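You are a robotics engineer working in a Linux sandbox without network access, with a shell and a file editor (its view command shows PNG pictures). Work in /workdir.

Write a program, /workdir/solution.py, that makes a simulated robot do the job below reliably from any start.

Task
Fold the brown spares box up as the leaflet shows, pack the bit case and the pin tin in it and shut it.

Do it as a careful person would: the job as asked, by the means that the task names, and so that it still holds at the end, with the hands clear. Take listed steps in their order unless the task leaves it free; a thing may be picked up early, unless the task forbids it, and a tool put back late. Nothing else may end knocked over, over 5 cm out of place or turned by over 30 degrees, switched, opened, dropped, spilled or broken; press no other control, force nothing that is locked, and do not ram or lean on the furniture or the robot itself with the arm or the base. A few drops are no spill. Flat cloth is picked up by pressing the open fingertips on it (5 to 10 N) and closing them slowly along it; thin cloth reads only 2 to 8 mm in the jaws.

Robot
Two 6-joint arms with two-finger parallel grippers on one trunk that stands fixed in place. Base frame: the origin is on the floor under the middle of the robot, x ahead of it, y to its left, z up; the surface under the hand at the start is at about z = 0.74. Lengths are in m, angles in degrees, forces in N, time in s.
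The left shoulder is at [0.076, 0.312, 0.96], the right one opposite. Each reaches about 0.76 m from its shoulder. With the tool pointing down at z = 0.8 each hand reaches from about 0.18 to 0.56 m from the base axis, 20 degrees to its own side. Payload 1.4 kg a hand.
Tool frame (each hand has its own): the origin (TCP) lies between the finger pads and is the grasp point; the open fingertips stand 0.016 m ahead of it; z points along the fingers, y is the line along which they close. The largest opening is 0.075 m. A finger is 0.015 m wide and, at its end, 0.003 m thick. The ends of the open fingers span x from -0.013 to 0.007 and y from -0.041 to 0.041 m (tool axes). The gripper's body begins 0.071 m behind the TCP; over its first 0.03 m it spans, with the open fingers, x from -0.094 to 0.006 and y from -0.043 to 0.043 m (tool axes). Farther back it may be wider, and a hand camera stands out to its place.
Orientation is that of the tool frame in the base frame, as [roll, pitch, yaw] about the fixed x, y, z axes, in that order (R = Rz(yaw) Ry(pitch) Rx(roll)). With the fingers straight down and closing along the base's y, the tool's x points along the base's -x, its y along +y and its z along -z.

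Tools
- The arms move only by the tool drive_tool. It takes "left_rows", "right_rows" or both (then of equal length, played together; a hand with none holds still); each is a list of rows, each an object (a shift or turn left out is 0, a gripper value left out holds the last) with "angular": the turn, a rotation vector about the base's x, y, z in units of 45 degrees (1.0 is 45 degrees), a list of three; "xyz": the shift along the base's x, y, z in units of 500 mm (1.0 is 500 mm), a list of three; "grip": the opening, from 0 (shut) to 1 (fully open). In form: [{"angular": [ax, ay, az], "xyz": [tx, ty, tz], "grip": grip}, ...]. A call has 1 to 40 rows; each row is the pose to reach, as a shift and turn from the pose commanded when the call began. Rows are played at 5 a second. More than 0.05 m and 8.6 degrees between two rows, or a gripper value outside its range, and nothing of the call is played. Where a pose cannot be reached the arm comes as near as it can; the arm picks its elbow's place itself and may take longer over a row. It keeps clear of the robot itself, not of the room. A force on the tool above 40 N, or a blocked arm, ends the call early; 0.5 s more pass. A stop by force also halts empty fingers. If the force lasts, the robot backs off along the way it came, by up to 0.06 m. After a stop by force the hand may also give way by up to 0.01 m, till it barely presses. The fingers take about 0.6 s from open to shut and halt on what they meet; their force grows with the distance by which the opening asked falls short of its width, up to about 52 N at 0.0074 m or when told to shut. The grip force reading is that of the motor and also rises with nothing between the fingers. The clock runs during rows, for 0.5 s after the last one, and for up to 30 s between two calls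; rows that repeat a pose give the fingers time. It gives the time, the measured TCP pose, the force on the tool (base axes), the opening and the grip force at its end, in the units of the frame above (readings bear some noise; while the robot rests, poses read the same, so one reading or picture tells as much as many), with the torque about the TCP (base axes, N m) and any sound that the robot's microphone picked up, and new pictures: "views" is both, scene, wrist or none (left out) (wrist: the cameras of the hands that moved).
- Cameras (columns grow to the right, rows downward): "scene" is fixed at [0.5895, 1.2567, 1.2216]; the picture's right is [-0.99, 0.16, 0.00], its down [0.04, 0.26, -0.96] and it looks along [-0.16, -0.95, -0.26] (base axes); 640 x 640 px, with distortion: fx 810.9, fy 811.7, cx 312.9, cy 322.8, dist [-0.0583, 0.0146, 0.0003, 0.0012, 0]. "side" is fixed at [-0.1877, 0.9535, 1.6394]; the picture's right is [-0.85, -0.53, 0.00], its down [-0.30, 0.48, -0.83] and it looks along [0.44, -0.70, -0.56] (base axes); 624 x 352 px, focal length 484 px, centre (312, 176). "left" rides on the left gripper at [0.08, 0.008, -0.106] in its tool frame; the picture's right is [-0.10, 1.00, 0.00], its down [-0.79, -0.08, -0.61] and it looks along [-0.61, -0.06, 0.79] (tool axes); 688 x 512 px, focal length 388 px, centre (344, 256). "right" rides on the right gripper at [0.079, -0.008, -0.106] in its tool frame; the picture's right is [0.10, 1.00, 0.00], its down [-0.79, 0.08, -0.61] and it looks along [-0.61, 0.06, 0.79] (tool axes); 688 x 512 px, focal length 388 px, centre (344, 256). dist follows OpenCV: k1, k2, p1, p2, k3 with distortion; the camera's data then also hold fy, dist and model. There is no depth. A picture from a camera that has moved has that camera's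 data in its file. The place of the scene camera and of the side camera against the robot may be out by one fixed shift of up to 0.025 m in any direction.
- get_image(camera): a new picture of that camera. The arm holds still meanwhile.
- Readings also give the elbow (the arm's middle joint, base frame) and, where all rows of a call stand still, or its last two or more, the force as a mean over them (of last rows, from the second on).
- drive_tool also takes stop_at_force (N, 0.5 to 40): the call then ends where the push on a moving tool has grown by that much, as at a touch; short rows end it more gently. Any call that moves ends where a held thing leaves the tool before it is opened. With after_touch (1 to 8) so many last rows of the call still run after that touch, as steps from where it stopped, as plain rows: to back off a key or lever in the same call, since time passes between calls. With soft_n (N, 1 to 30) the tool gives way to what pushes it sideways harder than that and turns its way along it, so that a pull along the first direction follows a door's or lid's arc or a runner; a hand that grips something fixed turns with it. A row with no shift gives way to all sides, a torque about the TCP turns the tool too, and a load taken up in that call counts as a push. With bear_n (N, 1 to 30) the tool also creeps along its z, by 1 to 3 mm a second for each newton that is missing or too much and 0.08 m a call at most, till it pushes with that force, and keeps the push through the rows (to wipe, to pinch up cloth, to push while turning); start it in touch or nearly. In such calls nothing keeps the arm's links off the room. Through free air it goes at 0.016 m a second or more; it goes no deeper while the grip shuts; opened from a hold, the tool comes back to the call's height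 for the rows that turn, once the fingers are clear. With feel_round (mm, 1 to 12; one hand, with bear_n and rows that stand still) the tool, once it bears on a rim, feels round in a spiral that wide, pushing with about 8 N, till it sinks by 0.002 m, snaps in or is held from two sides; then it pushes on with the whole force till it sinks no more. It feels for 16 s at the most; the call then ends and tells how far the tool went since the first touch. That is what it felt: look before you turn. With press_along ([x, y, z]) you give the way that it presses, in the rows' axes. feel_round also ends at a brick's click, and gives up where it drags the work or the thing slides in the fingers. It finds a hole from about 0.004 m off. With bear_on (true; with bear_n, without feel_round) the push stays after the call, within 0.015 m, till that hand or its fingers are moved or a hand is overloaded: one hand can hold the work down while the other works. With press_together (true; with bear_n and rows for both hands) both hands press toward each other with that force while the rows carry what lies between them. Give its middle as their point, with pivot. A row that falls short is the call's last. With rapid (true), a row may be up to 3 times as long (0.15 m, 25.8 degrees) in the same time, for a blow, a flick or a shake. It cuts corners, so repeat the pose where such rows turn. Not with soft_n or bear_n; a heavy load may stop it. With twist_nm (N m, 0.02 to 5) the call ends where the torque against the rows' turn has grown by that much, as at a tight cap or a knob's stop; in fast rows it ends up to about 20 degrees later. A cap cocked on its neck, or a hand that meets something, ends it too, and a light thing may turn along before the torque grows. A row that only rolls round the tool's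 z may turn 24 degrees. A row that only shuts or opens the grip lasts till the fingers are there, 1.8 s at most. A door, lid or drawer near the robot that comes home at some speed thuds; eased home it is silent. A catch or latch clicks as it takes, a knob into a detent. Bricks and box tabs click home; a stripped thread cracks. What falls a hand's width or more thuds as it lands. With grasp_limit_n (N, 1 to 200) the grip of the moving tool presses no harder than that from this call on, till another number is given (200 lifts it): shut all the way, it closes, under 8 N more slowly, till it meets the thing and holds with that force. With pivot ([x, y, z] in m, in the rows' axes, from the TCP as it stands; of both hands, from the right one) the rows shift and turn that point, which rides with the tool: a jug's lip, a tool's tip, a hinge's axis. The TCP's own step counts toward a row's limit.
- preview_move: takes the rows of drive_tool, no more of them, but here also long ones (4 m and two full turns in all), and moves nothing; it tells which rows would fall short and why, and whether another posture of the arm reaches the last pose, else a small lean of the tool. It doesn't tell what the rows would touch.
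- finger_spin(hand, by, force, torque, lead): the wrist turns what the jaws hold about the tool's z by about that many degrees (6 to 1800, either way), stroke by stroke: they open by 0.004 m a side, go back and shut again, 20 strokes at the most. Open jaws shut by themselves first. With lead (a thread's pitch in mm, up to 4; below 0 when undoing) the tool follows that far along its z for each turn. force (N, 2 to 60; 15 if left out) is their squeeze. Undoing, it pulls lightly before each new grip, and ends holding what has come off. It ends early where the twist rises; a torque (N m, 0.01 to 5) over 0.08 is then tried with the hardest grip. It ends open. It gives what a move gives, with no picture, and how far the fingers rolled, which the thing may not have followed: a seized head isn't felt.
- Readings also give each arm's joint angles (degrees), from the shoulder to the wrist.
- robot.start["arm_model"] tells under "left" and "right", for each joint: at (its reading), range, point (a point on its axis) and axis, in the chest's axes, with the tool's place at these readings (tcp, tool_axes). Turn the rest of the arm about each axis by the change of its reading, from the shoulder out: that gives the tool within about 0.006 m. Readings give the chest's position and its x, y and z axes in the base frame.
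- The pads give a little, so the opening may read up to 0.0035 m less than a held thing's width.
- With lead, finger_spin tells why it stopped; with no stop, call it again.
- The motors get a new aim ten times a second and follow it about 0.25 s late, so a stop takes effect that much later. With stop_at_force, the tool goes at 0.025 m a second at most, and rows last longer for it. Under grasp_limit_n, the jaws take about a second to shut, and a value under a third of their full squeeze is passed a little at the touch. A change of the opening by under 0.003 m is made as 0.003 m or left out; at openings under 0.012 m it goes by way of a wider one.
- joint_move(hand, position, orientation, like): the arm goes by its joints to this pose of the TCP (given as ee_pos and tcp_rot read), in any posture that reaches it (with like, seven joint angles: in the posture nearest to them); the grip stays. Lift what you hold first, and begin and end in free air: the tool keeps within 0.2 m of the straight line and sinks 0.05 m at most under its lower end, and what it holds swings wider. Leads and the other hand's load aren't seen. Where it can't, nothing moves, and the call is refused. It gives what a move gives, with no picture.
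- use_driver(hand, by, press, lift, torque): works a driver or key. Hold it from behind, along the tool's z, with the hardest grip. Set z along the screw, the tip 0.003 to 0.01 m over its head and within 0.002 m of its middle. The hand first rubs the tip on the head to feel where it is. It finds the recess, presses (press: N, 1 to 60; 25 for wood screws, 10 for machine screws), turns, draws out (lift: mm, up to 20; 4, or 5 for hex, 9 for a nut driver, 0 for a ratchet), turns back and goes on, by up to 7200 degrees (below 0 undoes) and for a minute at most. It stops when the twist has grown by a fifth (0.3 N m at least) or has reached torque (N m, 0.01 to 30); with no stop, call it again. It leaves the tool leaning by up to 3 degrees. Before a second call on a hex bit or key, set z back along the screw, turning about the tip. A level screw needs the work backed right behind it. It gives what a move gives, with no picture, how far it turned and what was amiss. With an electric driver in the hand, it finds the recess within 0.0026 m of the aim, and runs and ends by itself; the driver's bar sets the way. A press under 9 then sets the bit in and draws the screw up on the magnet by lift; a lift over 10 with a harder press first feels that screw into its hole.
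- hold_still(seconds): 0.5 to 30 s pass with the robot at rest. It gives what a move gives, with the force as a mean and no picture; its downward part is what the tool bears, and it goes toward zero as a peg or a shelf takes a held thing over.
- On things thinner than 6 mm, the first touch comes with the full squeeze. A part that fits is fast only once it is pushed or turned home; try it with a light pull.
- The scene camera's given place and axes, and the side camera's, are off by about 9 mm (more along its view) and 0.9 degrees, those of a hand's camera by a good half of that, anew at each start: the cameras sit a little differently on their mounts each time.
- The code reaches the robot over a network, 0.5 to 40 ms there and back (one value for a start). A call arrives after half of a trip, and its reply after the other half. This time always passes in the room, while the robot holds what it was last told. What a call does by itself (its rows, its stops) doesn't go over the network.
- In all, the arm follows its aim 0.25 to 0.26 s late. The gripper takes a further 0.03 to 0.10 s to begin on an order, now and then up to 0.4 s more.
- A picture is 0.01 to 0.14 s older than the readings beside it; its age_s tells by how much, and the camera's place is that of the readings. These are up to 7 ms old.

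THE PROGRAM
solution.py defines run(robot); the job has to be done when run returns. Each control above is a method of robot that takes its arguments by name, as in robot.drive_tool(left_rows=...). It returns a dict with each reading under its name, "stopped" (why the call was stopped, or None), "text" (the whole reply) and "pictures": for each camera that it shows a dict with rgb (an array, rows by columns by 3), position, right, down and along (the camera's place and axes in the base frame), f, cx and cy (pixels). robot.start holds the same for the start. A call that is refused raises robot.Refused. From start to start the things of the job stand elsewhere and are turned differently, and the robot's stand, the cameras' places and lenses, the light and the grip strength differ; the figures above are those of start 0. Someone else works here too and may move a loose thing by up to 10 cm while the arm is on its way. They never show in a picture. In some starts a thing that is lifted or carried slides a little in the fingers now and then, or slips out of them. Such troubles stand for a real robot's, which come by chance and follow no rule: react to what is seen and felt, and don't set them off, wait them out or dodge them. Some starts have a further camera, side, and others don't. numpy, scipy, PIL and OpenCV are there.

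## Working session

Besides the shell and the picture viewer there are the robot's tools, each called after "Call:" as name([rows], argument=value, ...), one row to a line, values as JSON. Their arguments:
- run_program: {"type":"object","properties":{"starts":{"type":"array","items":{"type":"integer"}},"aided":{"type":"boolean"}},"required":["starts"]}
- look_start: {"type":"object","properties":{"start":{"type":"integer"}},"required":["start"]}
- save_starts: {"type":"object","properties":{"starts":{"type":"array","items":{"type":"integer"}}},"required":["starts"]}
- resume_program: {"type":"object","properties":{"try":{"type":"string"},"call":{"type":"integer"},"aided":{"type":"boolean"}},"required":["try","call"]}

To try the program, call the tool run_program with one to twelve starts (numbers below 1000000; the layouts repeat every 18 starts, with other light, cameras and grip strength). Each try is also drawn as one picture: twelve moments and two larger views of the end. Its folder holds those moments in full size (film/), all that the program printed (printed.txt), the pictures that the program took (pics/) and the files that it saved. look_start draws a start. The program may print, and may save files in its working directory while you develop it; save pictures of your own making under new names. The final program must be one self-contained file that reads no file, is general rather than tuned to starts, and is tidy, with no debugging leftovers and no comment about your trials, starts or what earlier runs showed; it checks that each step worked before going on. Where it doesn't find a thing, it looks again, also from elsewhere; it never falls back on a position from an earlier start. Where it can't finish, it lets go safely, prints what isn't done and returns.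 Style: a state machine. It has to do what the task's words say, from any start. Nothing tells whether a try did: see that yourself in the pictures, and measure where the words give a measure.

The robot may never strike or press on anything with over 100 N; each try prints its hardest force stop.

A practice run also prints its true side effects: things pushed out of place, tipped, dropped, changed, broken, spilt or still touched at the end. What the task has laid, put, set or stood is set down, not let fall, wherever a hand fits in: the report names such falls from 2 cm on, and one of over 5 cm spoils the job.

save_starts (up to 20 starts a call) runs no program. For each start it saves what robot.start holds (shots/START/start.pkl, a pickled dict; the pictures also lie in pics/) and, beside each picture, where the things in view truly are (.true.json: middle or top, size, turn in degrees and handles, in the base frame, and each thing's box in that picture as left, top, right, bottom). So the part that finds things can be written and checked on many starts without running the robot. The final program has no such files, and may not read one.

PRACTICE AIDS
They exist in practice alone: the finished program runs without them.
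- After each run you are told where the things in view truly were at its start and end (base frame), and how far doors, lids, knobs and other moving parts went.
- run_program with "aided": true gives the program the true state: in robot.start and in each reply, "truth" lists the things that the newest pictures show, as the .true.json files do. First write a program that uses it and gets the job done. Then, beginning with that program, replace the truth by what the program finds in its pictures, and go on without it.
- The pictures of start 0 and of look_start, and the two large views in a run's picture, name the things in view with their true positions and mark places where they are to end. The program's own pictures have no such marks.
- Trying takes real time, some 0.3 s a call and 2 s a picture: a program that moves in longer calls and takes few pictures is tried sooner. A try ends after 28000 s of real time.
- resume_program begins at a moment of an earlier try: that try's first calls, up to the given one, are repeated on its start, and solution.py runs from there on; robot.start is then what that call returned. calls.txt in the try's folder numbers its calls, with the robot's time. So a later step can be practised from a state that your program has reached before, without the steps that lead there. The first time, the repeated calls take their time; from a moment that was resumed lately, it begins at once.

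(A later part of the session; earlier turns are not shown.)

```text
fold the right wing in
fold the flap in
pack the bit case
pack the bit case
pack the pin tin
shut the lid
The box is folded, packed and shut.

start 159: the program ran to its end; ended at 804 s after 382 calls; force stops 0; side effects: none; picture: runs/123_start159/film.png
truly, at the start (base frame, m): brown spares box middle [0.307, 0.058, 0.741], turned -107.0 degrees; bit case middle [0.552, -0.122, 0.749], turned -91.0 degrees; brown spares box inside top [0.308, 0.058, 0.743], turned -107.0 degrees; pin tin middle [0.388, 0.241, 0.749], turned 177.0 degrees; box leaflet middle [0.431, -0.417, 0.873], turned -104.0 degrees; brown spares box left side middle [0.339, 0.167, 0.741], turned to 0.0 degrees (shut 90.0, open 0.0); brown spares box left front ear middle [0.257, 0.191, 0.741], turned to -0.0 degrees (shut 90.0, open 0.0); brown spares box front wall middle [0.227, 0.082, 0.741], turned to -0.0 degrees (shut 90.0, open 0.0); brown spares box wall top middle [0.203, 0.089, 0.741], turned to -0.0 degrees (shut 90.0, open 0.0); brown spares box left back ear middle [0.418, 0.143, 0.741], turned to 0.0 degrees (shut 90.0, open 0.0); brown spares box inner wall middle [0.18, 0.096, 0.741], turned to 0.0 degrees (shut 90.0, open 0.0); brown spares box back wall middle [0.387, 0.034, 0.741], turned to -0.0 degrees (shut 90.0, open 0.0); brown spares box left lid wing middle [0.493, 0.11, 0.741], turned to 0.0 degrees (shut 90.0, open 0.0); brown spares box right side middle [0.274, -0.05, 0.741], turned to 0.0 degrees (shut 90.0, open 0.0); brown spares box right front ear middle [0.193, -0.025, 0.741], turned to -0.0 degrees (shut 90.0, open 0.0); brown spares box lid middle [0.461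, 0.012, 0.741], turned to -0.0 degrees (shut 90.0, open 0.0)
truly, at the end (base frame, m): brown spares box middle [0.347, 0.104, 0.741], turned -85.0 degrees; brown spares box inside top [0.348, 0.104, 0.743], turned -85.0 degrees; pin tin middle [0.344, 0.141, 0.752], turned -175.0 degrees; box leaflet middle [0.431, -0.417, 0.873], turned -104.0 degrees; brown spares box left side middle [0.338, 0.195, 0.763], turned to 89.6 degrees (shut 90.0, open 0.0); brown spares box left lid wing middle [0.343, 0.19, 0.766], turned to 94.4 degrees (shut 90.0, open 0.0); brown spares box left front ear middle [0.282, 0.162, 0.763], turned to 89.6 degrees (shut 90.0, open 0.0); brown spares box wall top middle [0.288, 0.098, 0.785], turned to 76.5 degrees (shut 90.0, open 0.0); brown spares box left back ear middle [0.398, 0.176, 0.763], turned to 89.3 degrees (shut 90.0, open 0.0); brown spares box lid middle [0.354, 0.104, 0.782], turned to 95.3 degrees (shut 90.0, open 0.0); brown spares box inner wall middle [0.292, 0.099, 0.765], turned to 102.3 degrees (shut 90.0, open 0.0); brown spares box front wall middle [0.285, 0.098, 0.763], turned to 89.5 degrees (shut 90.0, open 0.0); brown spares box lid flap middle [0.297, 0.099, 0.762], turned to 84.4 degrees (shut 90.0, open 0.0); brown spares box back wall middle [0.409, 0.11, 0.763], turned to 87.3 degrees (shut 90.0, open 0.0); brown spares box right lid wing middle [0.36, 0.018, 0.766], turned to 92.6 degrees (shut 90.0, open 0.0); brown spares box right back ear middle [0.411, 0.042, 0.763], turned to 89.8 degrees (shut 90.0, open 0.0)
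truly, parts that move: brown spares box left side turns from 90 (shut) to 0 (open) degrees: 0 at the start, -0.1 to 135.4 on the way, 89.6 at the end; brown spares box left front ear turns from 90 (shut) to 0 (open) degrees: -0 at the start, -2.2 to 150.7 on the way, 89.6 at the end; brown spares box front wall turns from 90 (shut) to 0 (open) degrees: -0 at the start, -0 to 91.3 on the way, 89.5 at the end; brown spares box wall top turns from 90 (shut) to 0 (open) degrees: -0 at the start, -0 to 83.4 on the way, 76.5 at the end; brown spares box left back ear turns from 90 (shut) to 0 (open) degrees: 0 at the start, -2.2 to 161.5 on the way, 89.3 at the end; brown spares box inner wall turns from 90 (shut) to 0 (open) degrees: 0 at the start, 0 to 110 on the way, 102.3 at the end; brown spares box back wall turns from 90 (shut) to 0 (open) degrees: -0 at the start, -0.5 to 90.6 on the way, 87.3 at the end; brown spares box left lid wing turns from 90 (shut) to 0 (open) degrees: 0 at the start, -0.2 to 172 on the way, 94.4 at the end
find the blank
move the bit case out of the way
move the pin tin out of the way
put the box in place
put the box in place
lift the left side
fold the left side up
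lift the right side
fold the right side up
fold the left ears in
fold the right ears in
fold the front up
roll the front over until its tabs click
put the box in place
fold the back up
crease the lid
fold the left wing in
fold the right wing in
fold the flap in
pack the bit case
pack the pin tin
shut the lid
The box is folded, packed and shut.

start 160: the program ran to its end; ended at 792 s after 379 calls; force stops 0; side effects: none; picture: runs/123_start160/film.png
truly, at the start (base frame, m): brown spares box middle [0.354, -0.075, 0.741], turned -67.0 degrees; bit case middle [0.644, -0.127, 0.749], turned -88.0 degrees; brown spares box inside top [0.356, -0.075, 0.743], turned -67.0 degrees; pin tin middle [0.542, 0.185, 0.749], turned -17.0 degrees; brown spares box right front ear middle [0.319, -0.213, 0.741], turned to -0.0 degrees (shut 90.0, open 0.0); brown spares box wall top middle [0.255, -0.117, 0.741], turned to -0.0 degrees (shut 90.0, open 0.0); brown spares box front wall middle [0.278, -0.108, 0.741], turned to -0.0 degrees (shut 90.0, open 0.0); brown spares box inner wall middle [0.232, -0.127, 0.741], turned to 0.0 degrees (shut 90.0, open 0.0); brown spares box right side middle [0.398, -0.18, 0.741], turned to 0.0 degrees (shut 90.0, open 0.0); brown spares box left front ear middle [0.232, -0.004, 0.741], turned to -0.0 degrees (shut 90.0, open 0.0); brown spares box right back ear middle [0.474, -0.148, 0.741], turned to 0.0 degrees (shut 90.0, open 0.0); brown spares box back wall middle [0.431, -0.043, 0.741], turned to -0.0 degrees (shut 90.0, open 0.0); brown spares box left side middle [0.311, 0.029, 0.741], turned to 0.0 degrees (shut 90.0, open 0.0); brown spares box left back ear middle [0.387, 0.061, 0.741],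 turned to 0.0 degrees (shut 90.0, open 0.0); brown spares box right lid wing middle [0.545, -0.107, 0.741], turned to 0.0 degrees (shut 90.0, open 0.0); brown spares box lid middle [0.503, -0.013, 0.741], turned to -0.0 degrees (shut 90.0, open 0.0)
truly, at the end (base frame, m): brown spares box middle [0.331, 0.1, 0.741], turned -84.0 degrees; bit case middle [0.338, 0.061, 0.752], turned -174.0 degrees; brown spares box inside top [0.333, 0.1, 0.743], turned -84.0 degrees; pin tin middle [0.33, 0.134, 0.752], turned 5.0 degrees; brown spares box left lid wing middle [0.327, 0.186, 0.767], turned to 94.2 degrees (shut 90.0, open 0.0); brown spares box left side middle [0.322, 0.191, 0.763], turned to 91.2 degrees (shut 90.0, open 0.0); brown spares box left front ear middle [0.267, 0.158, 0.762], turned to 89.6 degrees (shut 90.0, open 0.0); brown spares box wall top middle [0.273, 0.094, 0.785], turned to 77.1 degrees (shut 90.0, open 0.0); brown spares box left back ear middle [0.383, 0.172, 0.762], turned to 89.4 degrees (shut 90.0, open 0.0); brown spares box lid middle [0.338, 0.101, 0.783], turned to 94.6 degrees (shut 90.0, open 0.0); brown spares box inner wall middle [0.277, 0.095, 0.765], turned to 101.7 degrees (shut 90.0, open 0.0); brown spares box lid flap middle [0.281, 0.095, 0.764], turned to 85.0 degrees (shut 90.0, open 0.0); brown spares box front wall middle [0.27, 0.094, 0.763], turned to 89.5 degrees (shut 90.0, open 0.0); brown spares box back wall middle [0.394, 0.106, 0.763], turned to 87.2 degrees (shut 90.0, open 0.0); brown spares box right front ear middle [0.28, 0.03, 0.763], turned to 89.6 degrees (shut 90.0, open 0.0); box leaflet middle [0.561, -0.465, 0.873], turned -92.0 degrees
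truly, parts that move: brown spares box right front ear turns from 90 (shut) to 0 (open) degrees: -0 at the start, -1.8 to 155.4 on the way, 89.6 at the end; brown spares box wall top turns from 90 (shut) to 0 (open) degrees: -0 at the start, -0 to 87.7 on the way, 77.1 at the end; brown spares box front wall turns from 90 (shut) to 0 (open) degrees: -0 at the start, -0 to 91.3 on the way, 89.5 at the end; brown spares box inner wall turns from 90 (shut) to 0 (open) degrees: 0 at the start, 0 to 111.2 on the way, 101.7 at the end; brown spares box right side turns from 90 (shut) to 0 (open) degrees: 0 at the start, -0.1 to 135.2 on the way, 89.5 at the end; brown spares box left front ear turns from 90 (shut) to 0 (open) degrees: -0 at the start, -3.5 to 152.1 on the way, 89.6 at the end; brown spares box right back ear turns from 90 (shut) to 0 (open) degrees: 0 at the start, -1.8 to 166.1 on the way, 89.3 at the end; brown spares box back wall turns from 90 (shut) to 0 (open) degrees: -0 at the start, -0.6 to 90.6 on the way, 87.2 at the end
find the blank
move the pin tin out of the way
put the box in place
put the box in place
lift the left side
fold the left side up
lift the right side
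fold the right side up
fold the left ears in
fold the right ears in
fold the front up
roll the front over until its tabs click
put the box in place
fold the back up
crease the lid
fold the left wing in
fold the right wing in
fold the flap in
pack the bit case
pack the bit case
pack the pin tin
shut the lid
The box is folded, packed and shut.

start 161: the program ran to its end; ended at 787 s after 379 calls; force stops 0; side effects: none; picture: runs/123_start161/film.png
truly, at the start (base frame, m): brown spares box middle [0.468, 0.057, 0.741], turned -62.0 degrees; bit case middle [0.561, -0.224, 0.749], turned 20.0 degrees; brown spares box inside top [0.47, 0.058, 0.743], turned -62.0 degrees; pin tin middle [0.419, 0.22, 0.749], turned 113.0 degrees; brown spares box left front ear middle [0.339, 0.116, 0.741], turned to -0.0 degrees (shut 90.0, open 0.0); brown spares box left side middle [0.414, 0.157, 0.741], turned to 0.0 degrees (shut 90.0, open 0.0); brown spares box left back ear middle [0.487, 0.196, 0.741], turned to 0.0 degrees (shut 90.0, open 0.0); brown spares box front wall middle [0.395, 0.018, 0.741], turned to -0.0 degrees (shut 90.0, open 0.0); brown spares box wall top middle [0.373, 0.006, 0.741], turned to -0.0 degrees (shut 90.0, open 0.0); brown spares box inner wall middle [0.351, -0.005, 0.741], turned to 0.0 degrees (shut 90.0, open 0.0); brown spares box left lid wing middle [0.564, 0.226, 0.741], turned to 0.0 degrees (shut 90.0, open 0.0); brown spares box back wall middle [0.541, 0.097, 0.741], turned to -0.0 degrees (shut 90.0, open 0.0); brown spares box lid middle [0.61, 0.134, 0.741], turned to -0.0 degrees (shut 90.0, open 0.0); brown spares box right front ear middle [0.447, -0.082, 0.741], turned to -0.0 degrees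 (shut 90.0, open 0.0); brown spares box right side middle [0.522, -0.042, 0.741], turned to 0.0 degrees (shut 90.0, open 0.0); brown spares box right back ear middle [0.594, -0.003, 0.741], turned to 0.0 degrees (shut 90.0, open 0.0)
truly, at the end (base frame, m): brown spares box middle [0.337, 0.103, 0.741], turned -84.0 degrees; bit case middle [0.344, 0.069, 0.752], turned 7.0 degrees; brown spares box inside top [0.339, 0.103, 0.743], turned -84.0 degrees; pin tin middle [0.333, 0.14, 0.752], turned -173.0 degrees; brown spares box left side middle [0.327, 0.194, 0.763], turned to 89.8 degrees (shut 90.0, open 0.0); brown spares box left lid wing middle [0.332, 0.188, 0.766], turned to 95.5 degrees (shut 90.0, open 0.0); brown spares box left front ear middle [0.272, 0.16, 0.763], turned to 89.6 degrees (shut 90.0, open 0.0); brown spares box wall top middle [0.279, 0.096, 0.785], turned to 78.6 degrees (shut 90.0, open 0.0); brown spares box left back ear middle [0.387, 0.176, 0.763], turned to 89.3 degrees (shut 90.0, open 0.0); brown spares box lid middle [0.344, 0.104, 0.782], turned to 95.5 degrees (shut 90.0, open 0.0); brown spares box inner wall middle [0.282, 0.097, 0.765], turned to 100.2 degrees (shut 90.0, open 0.0); brown spares box front wall middle [0.275, 0.096, 0.763], turned to 89.4 degrees (shut 90.0, open 0.0); brown spares box lid flap middle [0.287, 0.097, 0.762], turned to 84.0 degrees (shut 90.0, open 0.0); brown spares box back wall middle [0.399, 0.11, 0.763], turned to 87.3 degrees (shut 90.0, open 0.0); brown spares box right front ear middle [0.286, 0.032, 0.763], turned to 89.6 degrees (shut 90.0, open 0.0); brown spares box right lid wing middle [0.352, 0.018, 0.766], turned to 92.6 degrees (shut 90.0, open 0.0)
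truly, parts that move: brown spares box left front ear turns from 90 (shut) to 0 (open) degrees: -0 at the start, -3.5 to 153.1 on the way, 89.6 at the end; brown spares box left side turns from 90 (shut) to 0 (open) degrees: 0 at the start, -0.1 to 136.1 on the way, 89.8 at the end; brown spares box left back ear turns from 90 (shut) to 0 (open) degrees: 0 at the start, -3.5 to 160.2 on the way, 89.3 at the end; brown spares box front wall turns from 90 (shut) to 0 (open) degrees: -0 at the start, -0 to 91.4 on the way, 89.4 at the end; brown spares box wall top turns from 90 (shut) to 0 (open) degrees: -0 at the start, -0 to 88.3 on the way, 78.6 at the end; brown spares box inner wall turns from 90 (shut) to 0 (open) degrees: 0 at the start, 0 to 110.1 on the way, 100.2 at the end; brown spares box left lid wing turns from 90 (shut) to 0 (open) degrees: 0 at the start, -0.3 to 172 on the way, 95.5 at the end; brown spares box back wall turns from 90 (shut) to 0 (open) degrees: -0 at the start, -0.5 to 90.6 on the way, 87.3 at the end
find the blank
move the pin tin out of the way
put the box in place
put the box in place
put the box in place
lift the left side
fold the left side up
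lift the right side
fold the right side up
fold the left ears in
fold the right ears in
fold the front up
roll the front over until its tabs click
put the box in place
fold the back up
crease the lid
fold the left wing in
fold the right wing in
fold the flap in
pack the bit case
pack the pin tin
shut the lid
The box is folded, packed and shut.

start 162: the program ran to its end; ended at 839 s after 395 calls; force stops 0; side effects: none; picture: runs/123_start162/film.png
truly, at the start (base frame, m): brown spares box middle [0.333, 0.03, 0.741], turned -121.0 degrees; bit case middle [0.669, -0.234, 0.749], turned -85.0 degrees; brown spares box inside top [0.334, 0.029, 0.743], turned -121.0 degrees; pin tin middle [0.52, 0.149, 0.749], turned 22.0 degrees; brown spares box left front ear middle [0.317, 0.171, 0.741], turned to -0.0 degrees (shut 90.0, open 0.0); brown spares box left side middle [0.391, 0.128, 0.741], turned to 0.0 degrees (shut 90.0, open 0.0); brown spares box left back ear middle [0.462, 0.085, 0.741], turned to 0.0 degrees (shut 90.0, open 0.0); brown spares box front wall middle [0.261, 0.073, 0.741], turned to -0.0 degrees (shut 90.0, open 0.0); brown spares box wall top middle [0.24, 0.085, 0.741], turned to -0.0 degrees (shut 90.0, open 0.0); brown spares box inner wall middle [0.219, 0.098, 0.741], turned to 0.0 degrees (shut 90.0, open 0.0); box leaflet middle [0.584, -0.551, 0.873], turned -92.0 degrees; brown spares box back wall middle [0.405, -0.012, 0.741], turned to -0.0 degrees (shut 90.0, open 0.0); brown spares box left lid wing middle [0.526, 0.035, 0.741], turned to 0.0 degrees (shut 90.0, open 0.0); brown spares box lid middle [0.472, -0.052, 0.741], turned to -0.0 degrees (shut 90.0, open 0.0); brown spares box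 right front ear middle [0.202, -0.023, 0.741], turned to -0.0 degrees (shut 90.0, open 0.0); brown spares box right side middle [0.275, -0.067, 0.741], turned to 0.0 degrees (shut 90.0, open 0.0)
truly, at the end (base frame, m): brown spares box middle [0.346, 0.103, 0.741], turned -84.0 degrees; bit case middle [0.352, 0.069, 0.752], turned -173.0 degrees; brown spares box inside top [0.348, 0.103, 0.743], turned -84.0 degrees; pin tin middle [0.342, 0.142, 0.752], turned 6.0 degrees; brown spares box left side middle [0.336, 0.194, 0.763], turned to 89.8 degrees (shut 90.0, open 0.0); brown spares box left lid wing middle [0.342, 0.189, 0.766], turned to 94.7 degrees (shut 90.0, open 0.0); brown spares box left front ear middle [0.281, 0.161, 0.763], turned to 89.6 degrees (shut 90.0, open 0.0); brown spares box wall top middle [0.288, 0.097, 0.785], turned to 77.6 degrees (shut 90.0, open 0.0); brown spares box left back ear middle [0.397, 0.176, 0.763], turned to 89.4 degrees (shut 90.0, open 0.0); brown spares box lid middle [0.353, 0.104, 0.782], turned to 95.0 degrees (shut 90.0, open 0.0); brown spares box inner wall middle [0.291, 0.097, 0.765], turned to 101.3 degrees (shut 90.0, open 0.0); brown spares box front wall middle [0.284, 0.096, 0.763], turned to 89.5 degrees (shut 90.0, open 0.0); brown spares box lid flap middle [0.296, 0.098, 0.763], turned to 84.6 degrees (shut 90.0, open 0.0); brown spares box back wall middle [0.408, 0.11, 0.763], turned to 87.2 degrees (shut 90.0, open 0.0); brown spares box right front ear middle [0.295, 0.033, 0.763], turned to 89.6 degrees (shut 90.0, open 0.0); brown spares box right lid wing middle [0.36, 0.018, 0.766], turned to 94.5 degrees (shut 90.0, open 0.0)
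truly, parts that move: brown spares box left front ear turns from 90 (shut) to 0 (open) degrees: -0 at the start, -2.4 to 151 on the way, 89.6 at the end; brown spares box left side turns from 90 (shut) to 0 (open) degrees: 0 at the start, -0.1 to 135.5 on the way, 89.8 at the end; brown spares box left back ear turns from 90 (shut) to 0 (open) degrees: 0 at the start, -2.4 to 163.6 on the way, 89.4 at the end; brown spares box front wall turns from 90 (shut) to 0 (open) degrees: -0 at the start, -0 to 91.3 on the way, 89.5 at the end; brown spares box wall top turns from 90 (shut) to 0 (open) degrees: -0 at the start, -0 to 86.7 on the way, 77.6 at the end; brown spares box inner wall turns from 90 (shut) to 0 (open) degrees: 0 at the start, 0 to 109.6 on the way, 101.3 at the end; brown spares box back wall turns from 90 (shut) to 0 (open) degrees: -0 at the start, -0.7 to 89.7 on the way, 87.2 at the end; brown spares box left lid wing turns from 90 (shut) to 0 (open) degrees: 0 at the start, -1 to 172 on the way, 94.7 at the end
find the blank
move the pin tin out of the way
put the box in place
put the box in place
lift the left side
fold the left side up
lift the right side
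fold the right side up
fold the left ears in
fold the right ears in
fold the front up
roll the front over until its tabs click
put the box in place
fold the back up
crease the lid
fold the left wing in
fold the right wing in
fold the flap in
pack the bit case
pack the bit case
pack the bit case
pack the pin tin
shut the lid
The box is folded, packed and shut.

start 163: the program ran to its end; ended at 781 s after 368 calls; force stops 0; side effects: none; picture: runs/123_start163/film.png
truly, at the start (base frame, m): brown spares box middle [0.407, -0.049, 0.741], turned -94.0 degrees; bit case middle [0.448, -0.266, 0.749], turned -175.0 degrees; brown spares box inside top [0.409, -0.049, 0.743], turned -94.0 degrees; pin tin middle [0.47, 0.129, 0.749], turned 23.0 degrees; brown spares box right front ear middle [0.315, -0.157, 0.741], turned to -0.0 degrees (shut 90.0, open 0.0); brown spares box right side middle [0.4, -0.162, 0.741], turned to 0.0 degrees (shut 90.0, open 0.0); brown spares box wall top middle [0.299, -0.042, 0.741], turned to -0.0 degrees (shut 90.0, open 0.0); brown spares box front wall middle [0.324, -0.044, 0.741], turned to -0.0 degrees (shut 90.0, open 0.0); brown spares box inner wall middle [0.275, -0.041, 0.741], turned to 0.0 degrees (shut 90.0, open 0.0); brown spares box right back ear middle [0.482, -0.167, 0.741], turned to 0.0 degrees (shut 90.0, open 0.0); brown spares box back wall middle [0.49, -0.055, 0.741], turned to -0.0 degrees (shut 90.0, open 0.0); brown spares box left front ear middle [0.329, 0.069, 0.741], turned to -0.0 degrees (shut 90.0, open 0.0); brown spares box left side middle [0.414, 0.064, 0.741], turned to 0.0 degrees (shut 90.0, open 0.0); brown spares box right lid wing middle [0.564, -0.162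, 0.741], turned to 0.0 degrees (shut 90.0, open 0.0); brown spares box lid middle [0.568, -0.06, 0.741], turned to -0.0 degrees (shut 90.0, open 0.0); brown spares box left back ear middle [0.497, 0.058, 0.741], turned to 0.0 degrees (shut 90.0, open 0.0)
truly, at the end (base frame, m): brown spares box middle [0.323, 0.105, 0.741], turned -84.0 degrees; bit case middle [0.328, 0.069, 0.752], turned -173.0 degrees; brown spares box inside top [0.325, 0.105, 0.743], turned -84.0 degrees; pin tin middle [0.322, 0.143, 0.752], turned 6.0 degrees; brown spares box left side middle [0.313, 0.196, 0.763], turned to 89.7 degrees (shut 90.0, open 0.0); brown spares box left lid wing middle [0.319, 0.19, 0.766], turned to 95.1 degrees (shut 90.0, open 0.0); brown spares box left front ear middle [0.258, 0.162, 0.763], turned to 89.6 degrees (shut 90.0, open 0.0); brown spares box wall top middle [0.265, 0.098, 0.785], turned to 77.3 degrees (shut 90.0, open 0.0); brown spares box left back ear middle [0.374, 0.178, 0.763], turned to 89.5 degrees (shut 90.0, open 0.0); brown spares box lid middle [0.33, 0.105, 0.782], turned to 95.0 degrees (shut 90.0, open 0.0); brown spares box inner wall middle [0.269, 0.099, 0.765], turned to 101.5 degrees (shut 90.0, open 0.0); brown spares box front wall middle [0.262, 0.098, 0.763], turned to 89.5 degrees (shut 90.0, open 0.0); brown spares box lid flap middle [0.273, 0.099, 0.763], turned to 84.6 degrees (shut 90.0, open 0.0); brown spares box back wall middle [0.386, 0.112, 0.763], turned to 87.3 degrees (shut 90.0, open 0.0); brown spares box right front ear middle [0.272, 0.034, 0.763], turned to 89.6 degrees (shut 90.0, open 0.0); brown spares box right lid wing middle [0.338, 0.02, 0.766], turned to 93.5 degrees (shut 90.0, open 0.0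)
truly, parts that move: brown spares box right front ear turns from 90 (shut) to 0 (open) degrees: -0 at the start, -6.9 to 155.1 on the way, 89.6 at the end; brown spares box right side turns from 90 (shut) to 0 (open) degrees: 0 at the start, -0.1 to 137.7 on the way, 89.7 at the end; brown spares box wall top turns from 90 (shut) to 0 (open) degrees: -0 at the start, -0 to 88.5 on the way, 77.3 at the end; brown spares box front wall turns from 90 (shut) to 0 (open) degrees: -0 at the start, -0 to 91.4 on the way, 89.5 at the end; brown spares box inner wall turns from 90 (shut) to 0 (open) degrees: 0 at the start, 0 to 110.3 on the way, 101.5 at the end; brown spares box right back ear turns from 90 (shut) to 0 (open) degrees: 0 at the start, -6.9 to 162.2 on the way, 89.5 at the end; brown spares box back wall turns from 90 (shut) to 0 (open) degrees: -0 at the start, -0.5 to 90.6 on the way, 87.3 at the end; brown spares box left front ear turns from 90 (shut) to 0 (open) degrees: -0 at the start, -1.1 to 154.2 on the way, 89.6 at the end
find the blank
move the pin tin out of the way
put the box in place
put the box in place
lift the left side
fold the left side up
lift the right side
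fold the right side up
fold the left ears in
fold the right ears in
fold the front up
roll the front over until its tabs click
put the box in place
fold the back up
crease the lid
fold the left wing in
fold the right wing in
fold the flap in
pack the bit case
pack the pin tin
shut the lid
The box is folded, packed and shut.

start 164: the program ran to its end; ended at 866 s after 427 calls; force stops 0; side effects: none; picture: runs/123_start164/film.png
truly, at the start (base frame, m): brown spares box middle [0.296, -0.055, 0.741], turned -71.0 degrees; bit case middle [0.367, -0.245, 0.749], turned 76.0 degrees; brown spares box inside top [0.298, -0.054, 0.743], turned -71.0 degrees; pin tin middle [0.408, 0.18, 0.749], turned 64.0 degrees; brown spares box right side middle [0.333, -0.162, 0.741], turned to 0.0 degrees (shut 90.0, open 0.0); brown spares box right front ear middle [0.252, -0.189, 0.741], turned to -0.0 degrees (shut 90.0, open 0.0); brown spares box left side middle [0.259, 0.052, 0.741], turned to 0.0 degrees (shut 90.0, open 0.0); brown spares box right back ear middle [0.411, -0.134, 0.741], turned to 0.0 degrees (shut 90.0, open 0.0); brown spares box left back ear middle [0.337, 0.079, 0.741], turned to 0.0 degrees (shut 90.0, open 0.0); brown spares box left front ear middle [0.179, 0.024, 0.741], turned to -0.0 degrees (shut 90.0, open 0.0); brown spares box back wall middle [0.375, -0.028, 0.741], turned to -0.0 degrees (shut 90.0, open 0.0); brown spares box front wall middle [0.217, -0.082, 0.741], turned to -0.0 degrees (shut 90.0, open 0.0); brown spares box wall top middle [0.194, -0.09, 0.741], turned to -0.0 degrees (shut 90.0, open 0.0); brown spares box left lid wing middle [0.418, 0.096, 0.741], turned to 0.0 degrees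 (shut 90.0, open 0.0); brown spares box right lid wing middle [0.484, -0.098, 0.741], turned to 0.0 degrees (shut 90.0, open 0.0); brown spares box inner wall middle [0.171, -0.098, 0.741], turned to 0.0 degrees (shut 90.0, open 0.0)
truly, at the end (base frame, m): brown spares box middle [0.338, 0.097, 0.741], turned -83.0 degrees; bit case middle [0.341, 0.063, 0.752], turned 7.0 degrees; brown spares box inside top [0.34, 0.097, 0.743], turned -83.0 degrees; brown spares box left lid wing middle [0.332, 0.182, 0.767], turned to 95.4 degrees (shut 90.0, open 0.0); brown spares box left side middle [0.327, 0.187, 0.763], turned to 90.5 degrees (shut 90.0, open 0.0); brown spares box left front ear middle [0.272, 0.153, 0.763], turned to 89.6 degrees (shut 90.0, open 0.0); brown spares box wall top middle [0.28, 0.089, 0.785], turned to 78.4 degrees (shut 90.0, open 0.0); brown spares box left back ear middle [0.388, 0.17, 0.763], turned to 89.4 degrees (shut 90.0, open 0.0); brown spares box lid middle [0.345, 0.098, 0.783], turned to 94.2 degrees (shut 90.0, open 0.0); brown spares box inner wall middle [0.284, 0.09, 0.765], turned to 100.5 degrees (shut 90.0, open 0.0); brown spares box lid flap middle [0.288, 0.09, 0.764], turned to 85.3 degrees (shut 90.0, open 0.0); brown spares box front wall middle [0.277, 0.089, 0.763], turned to 89.4 degrees (shut 90.0, open 0.0); brown spares box back wall middle [0.4, 0.105, 0.763], turned to 87.2 degrees (shut 90.0, open 0.0); brown spares box right lid wing middle [0.354, 0.012, 0.767], turned to 93.1 degrees (shut 90.0, open 0.0); box leaflet middle [0.535, -0.55, 0.873], turned -90.0 degrees; brown spares box right side middle [0.35, 0.006, 0.763], turned to 89.4 degrees (shut 90.0, open 0.0)
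truly, parts that move: brown spares box right side turns from 90 (shut) to 0 (open) degrees: 0 at the start, 0 to 135.4 on the way, 89.4 at the end; brown spares box right front ear turns from 90 (shut) to 0 (open) degrees: -0 at the start, -2.2 to 150.8 on the way, 89.5 at the end; brown spares box left side turns from 90 (shut) to 0 (open) degrees: 0 at the start, -0.1 to 136.2 on the way, 90.5 at the end; brown spares box right back ear turns from 90 (shut) to 0 (open) degrees: 0 at the start, -2.1 to 162.3 on the way, 89.6 at the end; brown spares box left back ear turns from 90 (shut) to 0 (open) degrees: 0 at the start, -3.8 to 160.4 on the way, 89.4 at the end; brown spares box left front ear turns from 90 (shut) to 0 (open) degrees: -0 at the start, -3.8 to 151.7 on the way, 89.6 at the end; brown spares box back wall turns from 90 (shut) to 0 (open) degrees: -0 at the start, -0.6 to 87.5 on the way, 87.2 at the end; brown spares box front wall turns from 90 (shut) to 0 (open) degrees: -0 at the start, -0 to 90.9 on the way, 89.4 at the end
find the blank
move the pin tin out of the way
put the box in place
put the box in place
lift the left side
fold the left side up
lift the right side
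fold the right side up
fold the left ears in
fold the right ears in
fold the front up
roll the front over until its tabs click
put the box in place
fold the back up
crease the lid
fold the left wing in
fold the right wing in
fold the flap in
pack the bit case
  trouble: the bit case is not in the jaws
pack the bit case
pack the pin tin
  trouble: stopped in row 9 (left hand): the force on the tool changed by as much as was asked; the commanded pose now lies on the row's line, as far along as the tool got
find the pin tin
put the box in place
pack the pin tin
shut the lid
The box is folded, packed and shut.

start 165: the program ran to its end; ended at 931 s after 483 calls; force stops 0; side effects: none; picture: runs/123_start165/film.png
truly, at the start (base frame, m): brown spares box middle [0.297, 0.082, 0.741], turned -94.0 degrees; bit case middle [0.298, -0.153, 0.749], turned -121.0 degrees; brown spares box inside top [0.299, 0.082, 0.743], turned -94.0 degrees; pin tin middle [0.485, 0.367, 0.749], turned 105.0 degrees; brown spares box right side middle [0.289, -0.031, 0.741], turned to 0.0 degrees (shut 90.0, open 0.0); brown spares box right front ear middle [0.204, -0.025, 0.741], turned to -0.0 degrees (shut 90.0, open 0.0); brown spares box right back ear middle [0.371, -0.037, 0.741], turned to 0.0 degrees (shut 90.0, open 0.0); brown spares box front wall middle [0.214, 0.088, 0.741], turned to -0.0 degrees (shut 90.0, open 0.0); brown spares box wall top middle [0.189, 0.09, 0.741], turned to -0.0 degrees (shut 90.0, open 0.0); brown spares box back wall middle [0.38, 0.076, 0.741], turned to -0.0 degrees (shut 90.0, open 0.0); brown spares box inner wall middle [0.165, 0.092, 0.741], turned to 0.0 degrees (shut 90.0, open 0.0); brown spares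 box right lid wing middle [0.453, -0.032, 0.741], turned to 0.0 degrees (shut 90.0, open 0.0); brown spares box lid middle [0.458, 0.07, 0.741], turned to -0.0 degrees (shut 90.0, open 0.0); brown spares box left side middle [0.305, 0.195, 0.741], turned to 0.0 degrees (shut 90.0, open 0.0); brown spares box left front ear middle [0.22, 0.201, 0.741], turned to -0.0 degrees (shut 90.0, open 0.0); brown spares box left back ear middle [0.388, 0.189, 0.741], turned to 0.0 degrees (shut 90.0, open 0.0)
truly, at the end (base frame, m): brown spares box middle [0.333, 0.102, 0.741], turned -84.0 degrees; bit case middle [0.341, 0.068, 0.752], turned -174.0 degrees; brown spares box inside top [0.335, 0.103, 0.743], turned -84.0 degrees; pin tin middle [0.327, 0.139, 0.752], turned 5.0 degrees; brown spares box left side middle [0.324, 0.193, 0.763], turned to 91.1 degrees (shut 90.0, open 0.0); brown spares box left lid wing middle [0.33, 0.188, 0.767], turned to 94.6 degrees (shut 90.0, open 0.0); brown spares box left front ear middle [0.269, 0.16, 0.762], turned to 89.6 degrees (shut 90.0, open 0.0); brown spares box wall top middle [0.275, 0.097, 0.785], turned to 77.4 degrees (shut 90.0, open 0.0); brown spares box left back ear middle [0.385, 0.175, 0.762], turned to 89.4 degrees (shut 90.0, open 0.0); brown spares box lid middle [0.34, 0.103, 0.783], turned to 94.7 degrees (shut 90.0, open 0.0); brown spares box inner wall middle [0.279, 0.097, 0.765], turned to 101.5 degrees (shut 90.0, open 0.0); brown spares box front wall middle [0.272, 0.096, 0.763], turned to 89.5 degrees (shut 90.0, open 0.0); brown spares box lid flap middle [0.283, 0.098, 0.763], turned to 84.9 degrees (shut 90.0, open 0.0); box leaflet middle [0.53, -0.413, 0.873], turned -95.0 degrees; brown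 spares box back wall middle [0.396, 0.109, 0.763], turned to 87.2 degrees (shut 90.0, open 0.0); brown spares box right front ear middle [0.282, 0.033, 0.763], turned to 89.6 degrees (shut 90.0, open 0.0)
truly, parts that move: brown spares box right side turns from 90 (shut) to 0 (open) degrees: 0 at the start, -0.1 to 138.5 on the way, 89.5 at the end; brown spares box right front ear turns from 90 (shut) to 0 (open) degrees: -0 at the start, -8.6 to 155.5 on the way, 89.6 at the end; brown spares box right back ear turns from 90 (shut) to 0 (open) degrees: 0 at the start, -8.5 to 158.4 on the way, 89.7 at the end; brown spares box front wall turns from 90 (shut) to 0 (open) degrees: -0 at the start, -0 to 91.4 on the way, 89.5 at the end; brown spares box wall top turns from 90 (shut) to 0 (open) degrees: -0 at the start, -0 to 86.9 on the way, 77.4 at the end; brown spares box back wall turns from 90 (shut) to 0 (open) degrees: -0 at the start, -0.7 to 90.2 on the way, 87.2 at the end; brown spares box inner wall turns from 90 (shut) to 0 (open) degrees: 0 at the start, 0 to 109.4 on the way, 101.5 at the end; brown spares box right lid wing turns from 90 (shut) to 0 (open) degrees: 0 at the start, 0 to 172 on the way, 94.4 at the end
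find the blank
  trouble: too few good pictures of the blank
find the blank
  trouble: too few good pictures of the blank
find the blank
put the box in place
move the pin tin out of the way
  trouble: the pin tin is not in the jaws
lift the left side
fold the left side up
  trouble: the box is not where it was
put the box in place
fold the left side up
  trouble: the box is not where it was
fold the left side up
lift the right side
fold the right side up
fold the left ears in
fold the right ears in
fold the front up
roll the front over until its tabs click
put the box in place
fold the back up
crease the lid
fold the left wing in
fold the right wing in
fold the flap in
pack the bit case
pack the pin tin
shut the lid
The box is folded, packed and shut.
```

```bash
cd /workdir; ls runs/123_start155 runs/123_start155/film; ls runs/123_start155/pics | wc -l; ls runs/123_start155/pics | tail -60 | grep png | tr '\n' ' '; grep -n "stop\|force" runs/123_start155/calls.txt | head; sed -n 318,375p runs/123_start155/calls.txt | tr '\n' ';'
```

```text
runs/123_start155:
calls.txt
film
film.png
pics
printed.txt
solution.py

runs/123_start155/film:
00_0s.png
01_40s.png
02_67s.png
03_111s.png
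04_162s.png
05_231s.png
06_305s.png
07_448s.png
08_620s.png
09_814s.png
10_904s.png
11_1016s.png
256
399_left.png 400_right.png 402_right.png 416_left.png 417_right.png 419_right.png 435_left.png 436_right.png 438_left.png 455_left.png 456_right.png 458_right.png 475_left.png 476_right.png 478_right.png 493_left.png 494_right.png 497_right.png 504_right.png 508_right.png 510_left.png 511_right.png 514_left.png 522_left.png 526_left.png 528_left.png 529_right.png 531_left.png 546_left.png 547_right.png 318 648.3 s joint_move;319 649.6 s drive_tool;320 651.5 s drive_tool;321 652.2 s joint_move;322 653.8 s drive_tool;323 655.7 s drive_tool;324 660.1 s drive_tool;325 660.1 s get_image;326 660.2 s get_image;327 662.7 s drive_tool;328 662.7 s get_image;329 664.1 s drive_tool;330 667.2 s drive_tool;331 668.4 s drive_tool;332 672.5 s drive_tool;333 673.7 s drive_tool;334 675.1 s drive_tool;335 675.9 s joint_move;336 677.2 s drive_tool;337 679.1 s drive_tool;338 679.9 s joint_move;339 681.4 s drive_tool;340 683.3 s drive_tool;341 687.7 s drive_tool;342 687.8 s get_image;343 687.8 s get_image;344 691.8 s drive_tool;345 695.6 s drive_tool;346 695.6 s get_image;347 697.0 s drive_tool;348 698.9 s drive_tool;349 700.1 s drive_tool;350 701.4 s drive_tool;351 703.1 s drive_tool;352 707.1 s drive_tool;353 707.2 s get_image;354 707.2 s get_image;355 709.5 s drive_tool;356 709.5 s get_image;357 710.9 s drive_tool;358 714.0 s drive_tool;359 715.2 s drive_tool;360 719.4 s drive_tool;361 720.5 s drive_tool;362 722.0 s drive_tool;363 723.8 s drive_tool;364 731.3 s drive_tool;365 735.1 s drive_tool;366 737.6 s drive_tool;367 739.3 s drive_tool;368 743.5 s drive_tool;369 743.5 s get_image;370 743.6 s get_image;371 746.3 s drive_tool;372 746.3 s get_image;373 747.7 s drive_tool;374 750.6 s drive_tool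;375 751.7 s drive_tool;
```

View /workdir/runs/123_start155/film.png

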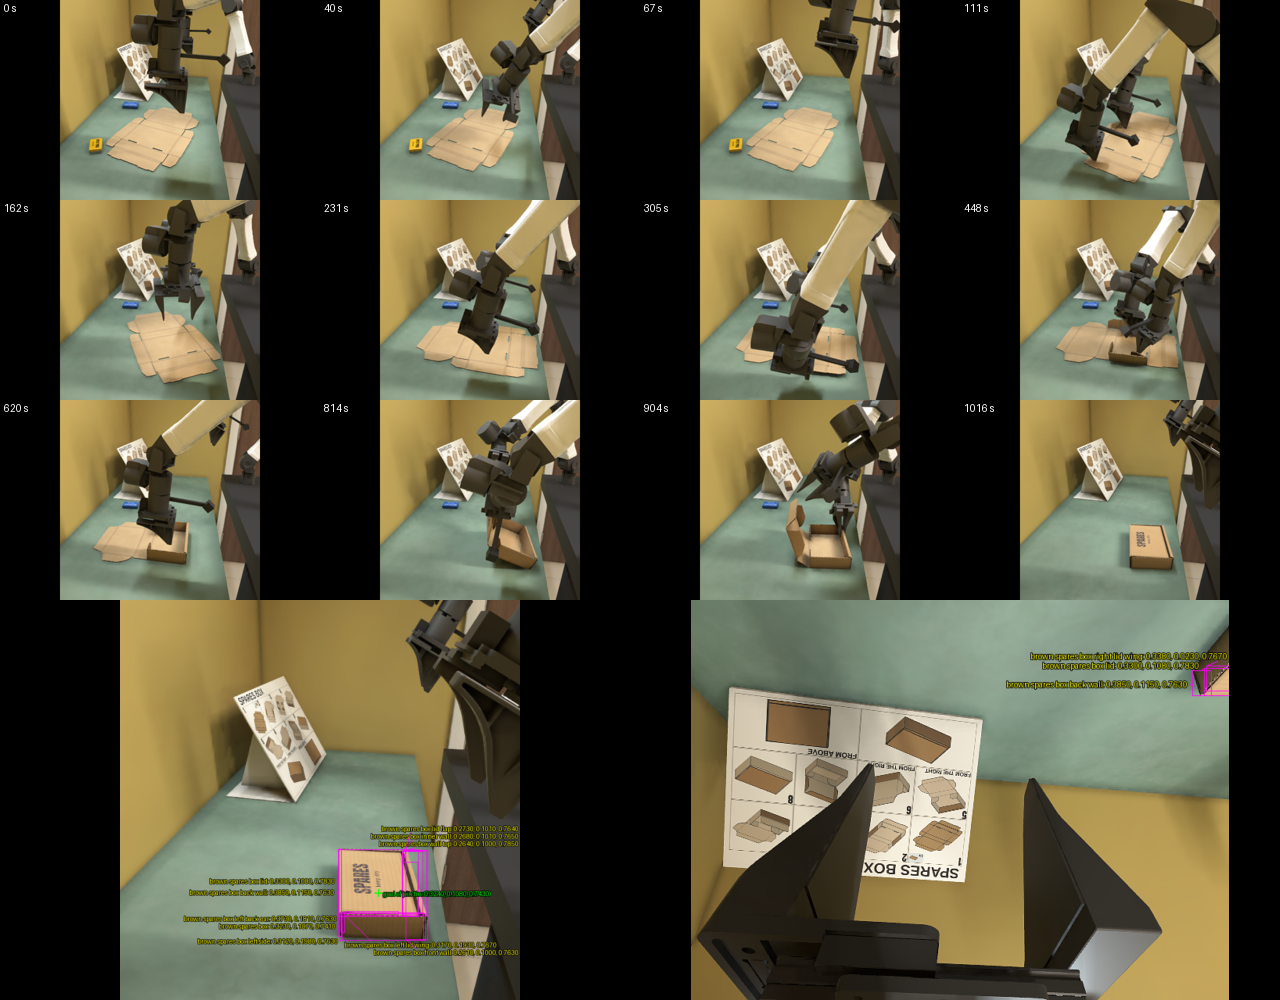

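```bash
cd /workdir; ls runs/123_start165/pics | grep png | head -80 | tr '\n' ' '; python3 dev/mont.py 123_start165 'pics/*.png' 4:28 6 0.35; cat dev/mont.py
```

```text
000_left.png 000_right.png 000_scene.png 000_side.png 002_left.png 003_right.png 006_left.png 007_right.png 011_right.png 013_right.png 015_right.png 018_right.png 020_right.png 023_right.png 025_right.png 027_right.png 030_right.png 034_left.png 036_left.png 039_left.png 041_left.png 044_left.png 046_left.png 049_left.png 051_left.png 053_left.png 062_left.png 063_right.png 065_left.png 066_right.png 070_right.png 073_right.png 075_right.png 077_right.png 080_right.png 082_right.png 084_right.png 087_right.png 089_right.png 093_left.png 095_left.png 098_left.png 100_left.png 103_left.png 105_left.png 107_left.png 110_left.png 112_left.png 120_left.png 121_right.png 124_left.png 125_right.png 128_right.png 131_right.png 133_right.png 135_right.png 137_right.png 140_right.png 142_right.png 144_right.png 147_right.png 150_left.png 153_left.png 155_left.png 157_left.png 159_left.png 162_left.png 164_left.png 166_left.png 168_left.png 171_left.png 172_right.png 174_left.png 175_right.png 177_left.png 178_right.png 181_left.png 191_left.png 192_right.png 196_left.png import sys,glob,cv2,numpy as np
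# usage: mont.py run pattern first last cols scale [x0 y0 x1 y1]
run=sorted(glob.glob(f'/workdir/runs/{sys.argv[1]}*'))[-1] if sys.argv[1]!='-' else sorted(glob.glob('/workdir/runs/*'))[-1]
fs=sorted(glob.glob(f'{run}/{sys.argv[2]}'))
fs=eval(f'fs[{sys.argv[3]}]') if ':' in sys.argv[3] else [fs[int(i)] for i in sys.argv[3].split(',')]
cols=int(sys.argv[4]); sc=float(sys.argv[5]); ims=[]
for f in fs:
    im=cv2.imread(f)
    if len(sys.argv)>6: x0,y0,x1,y1=map(int,sys.argv[6:10]); im=im[y0:y1,x0:x1]
    im=cv2.resize(im,None,fx=sc,fy=sc,interpolation=cv2.INTER_CUBIC if sc>1 else cv2.INTER_AREA)
    cv2.putText(im,f.split('/')[-1][:-4],(3,14),0,0.5,(0,0,255),1); ims.append(im)
h=max(i.shape[0] for i in ims); w=max(i.shape[1] for i in ims); W=np.zeros((h*((len(ims)+cols-1)//cols),w*cols,3),'u1')
for i,im in enumerate(ims): W[i//cols*h:i//cols*h+im.shape[0],i%cols*w:i%cols*w+im.shape[1]]=im
cv2.imwrite('/tmp/v.png',W)
```

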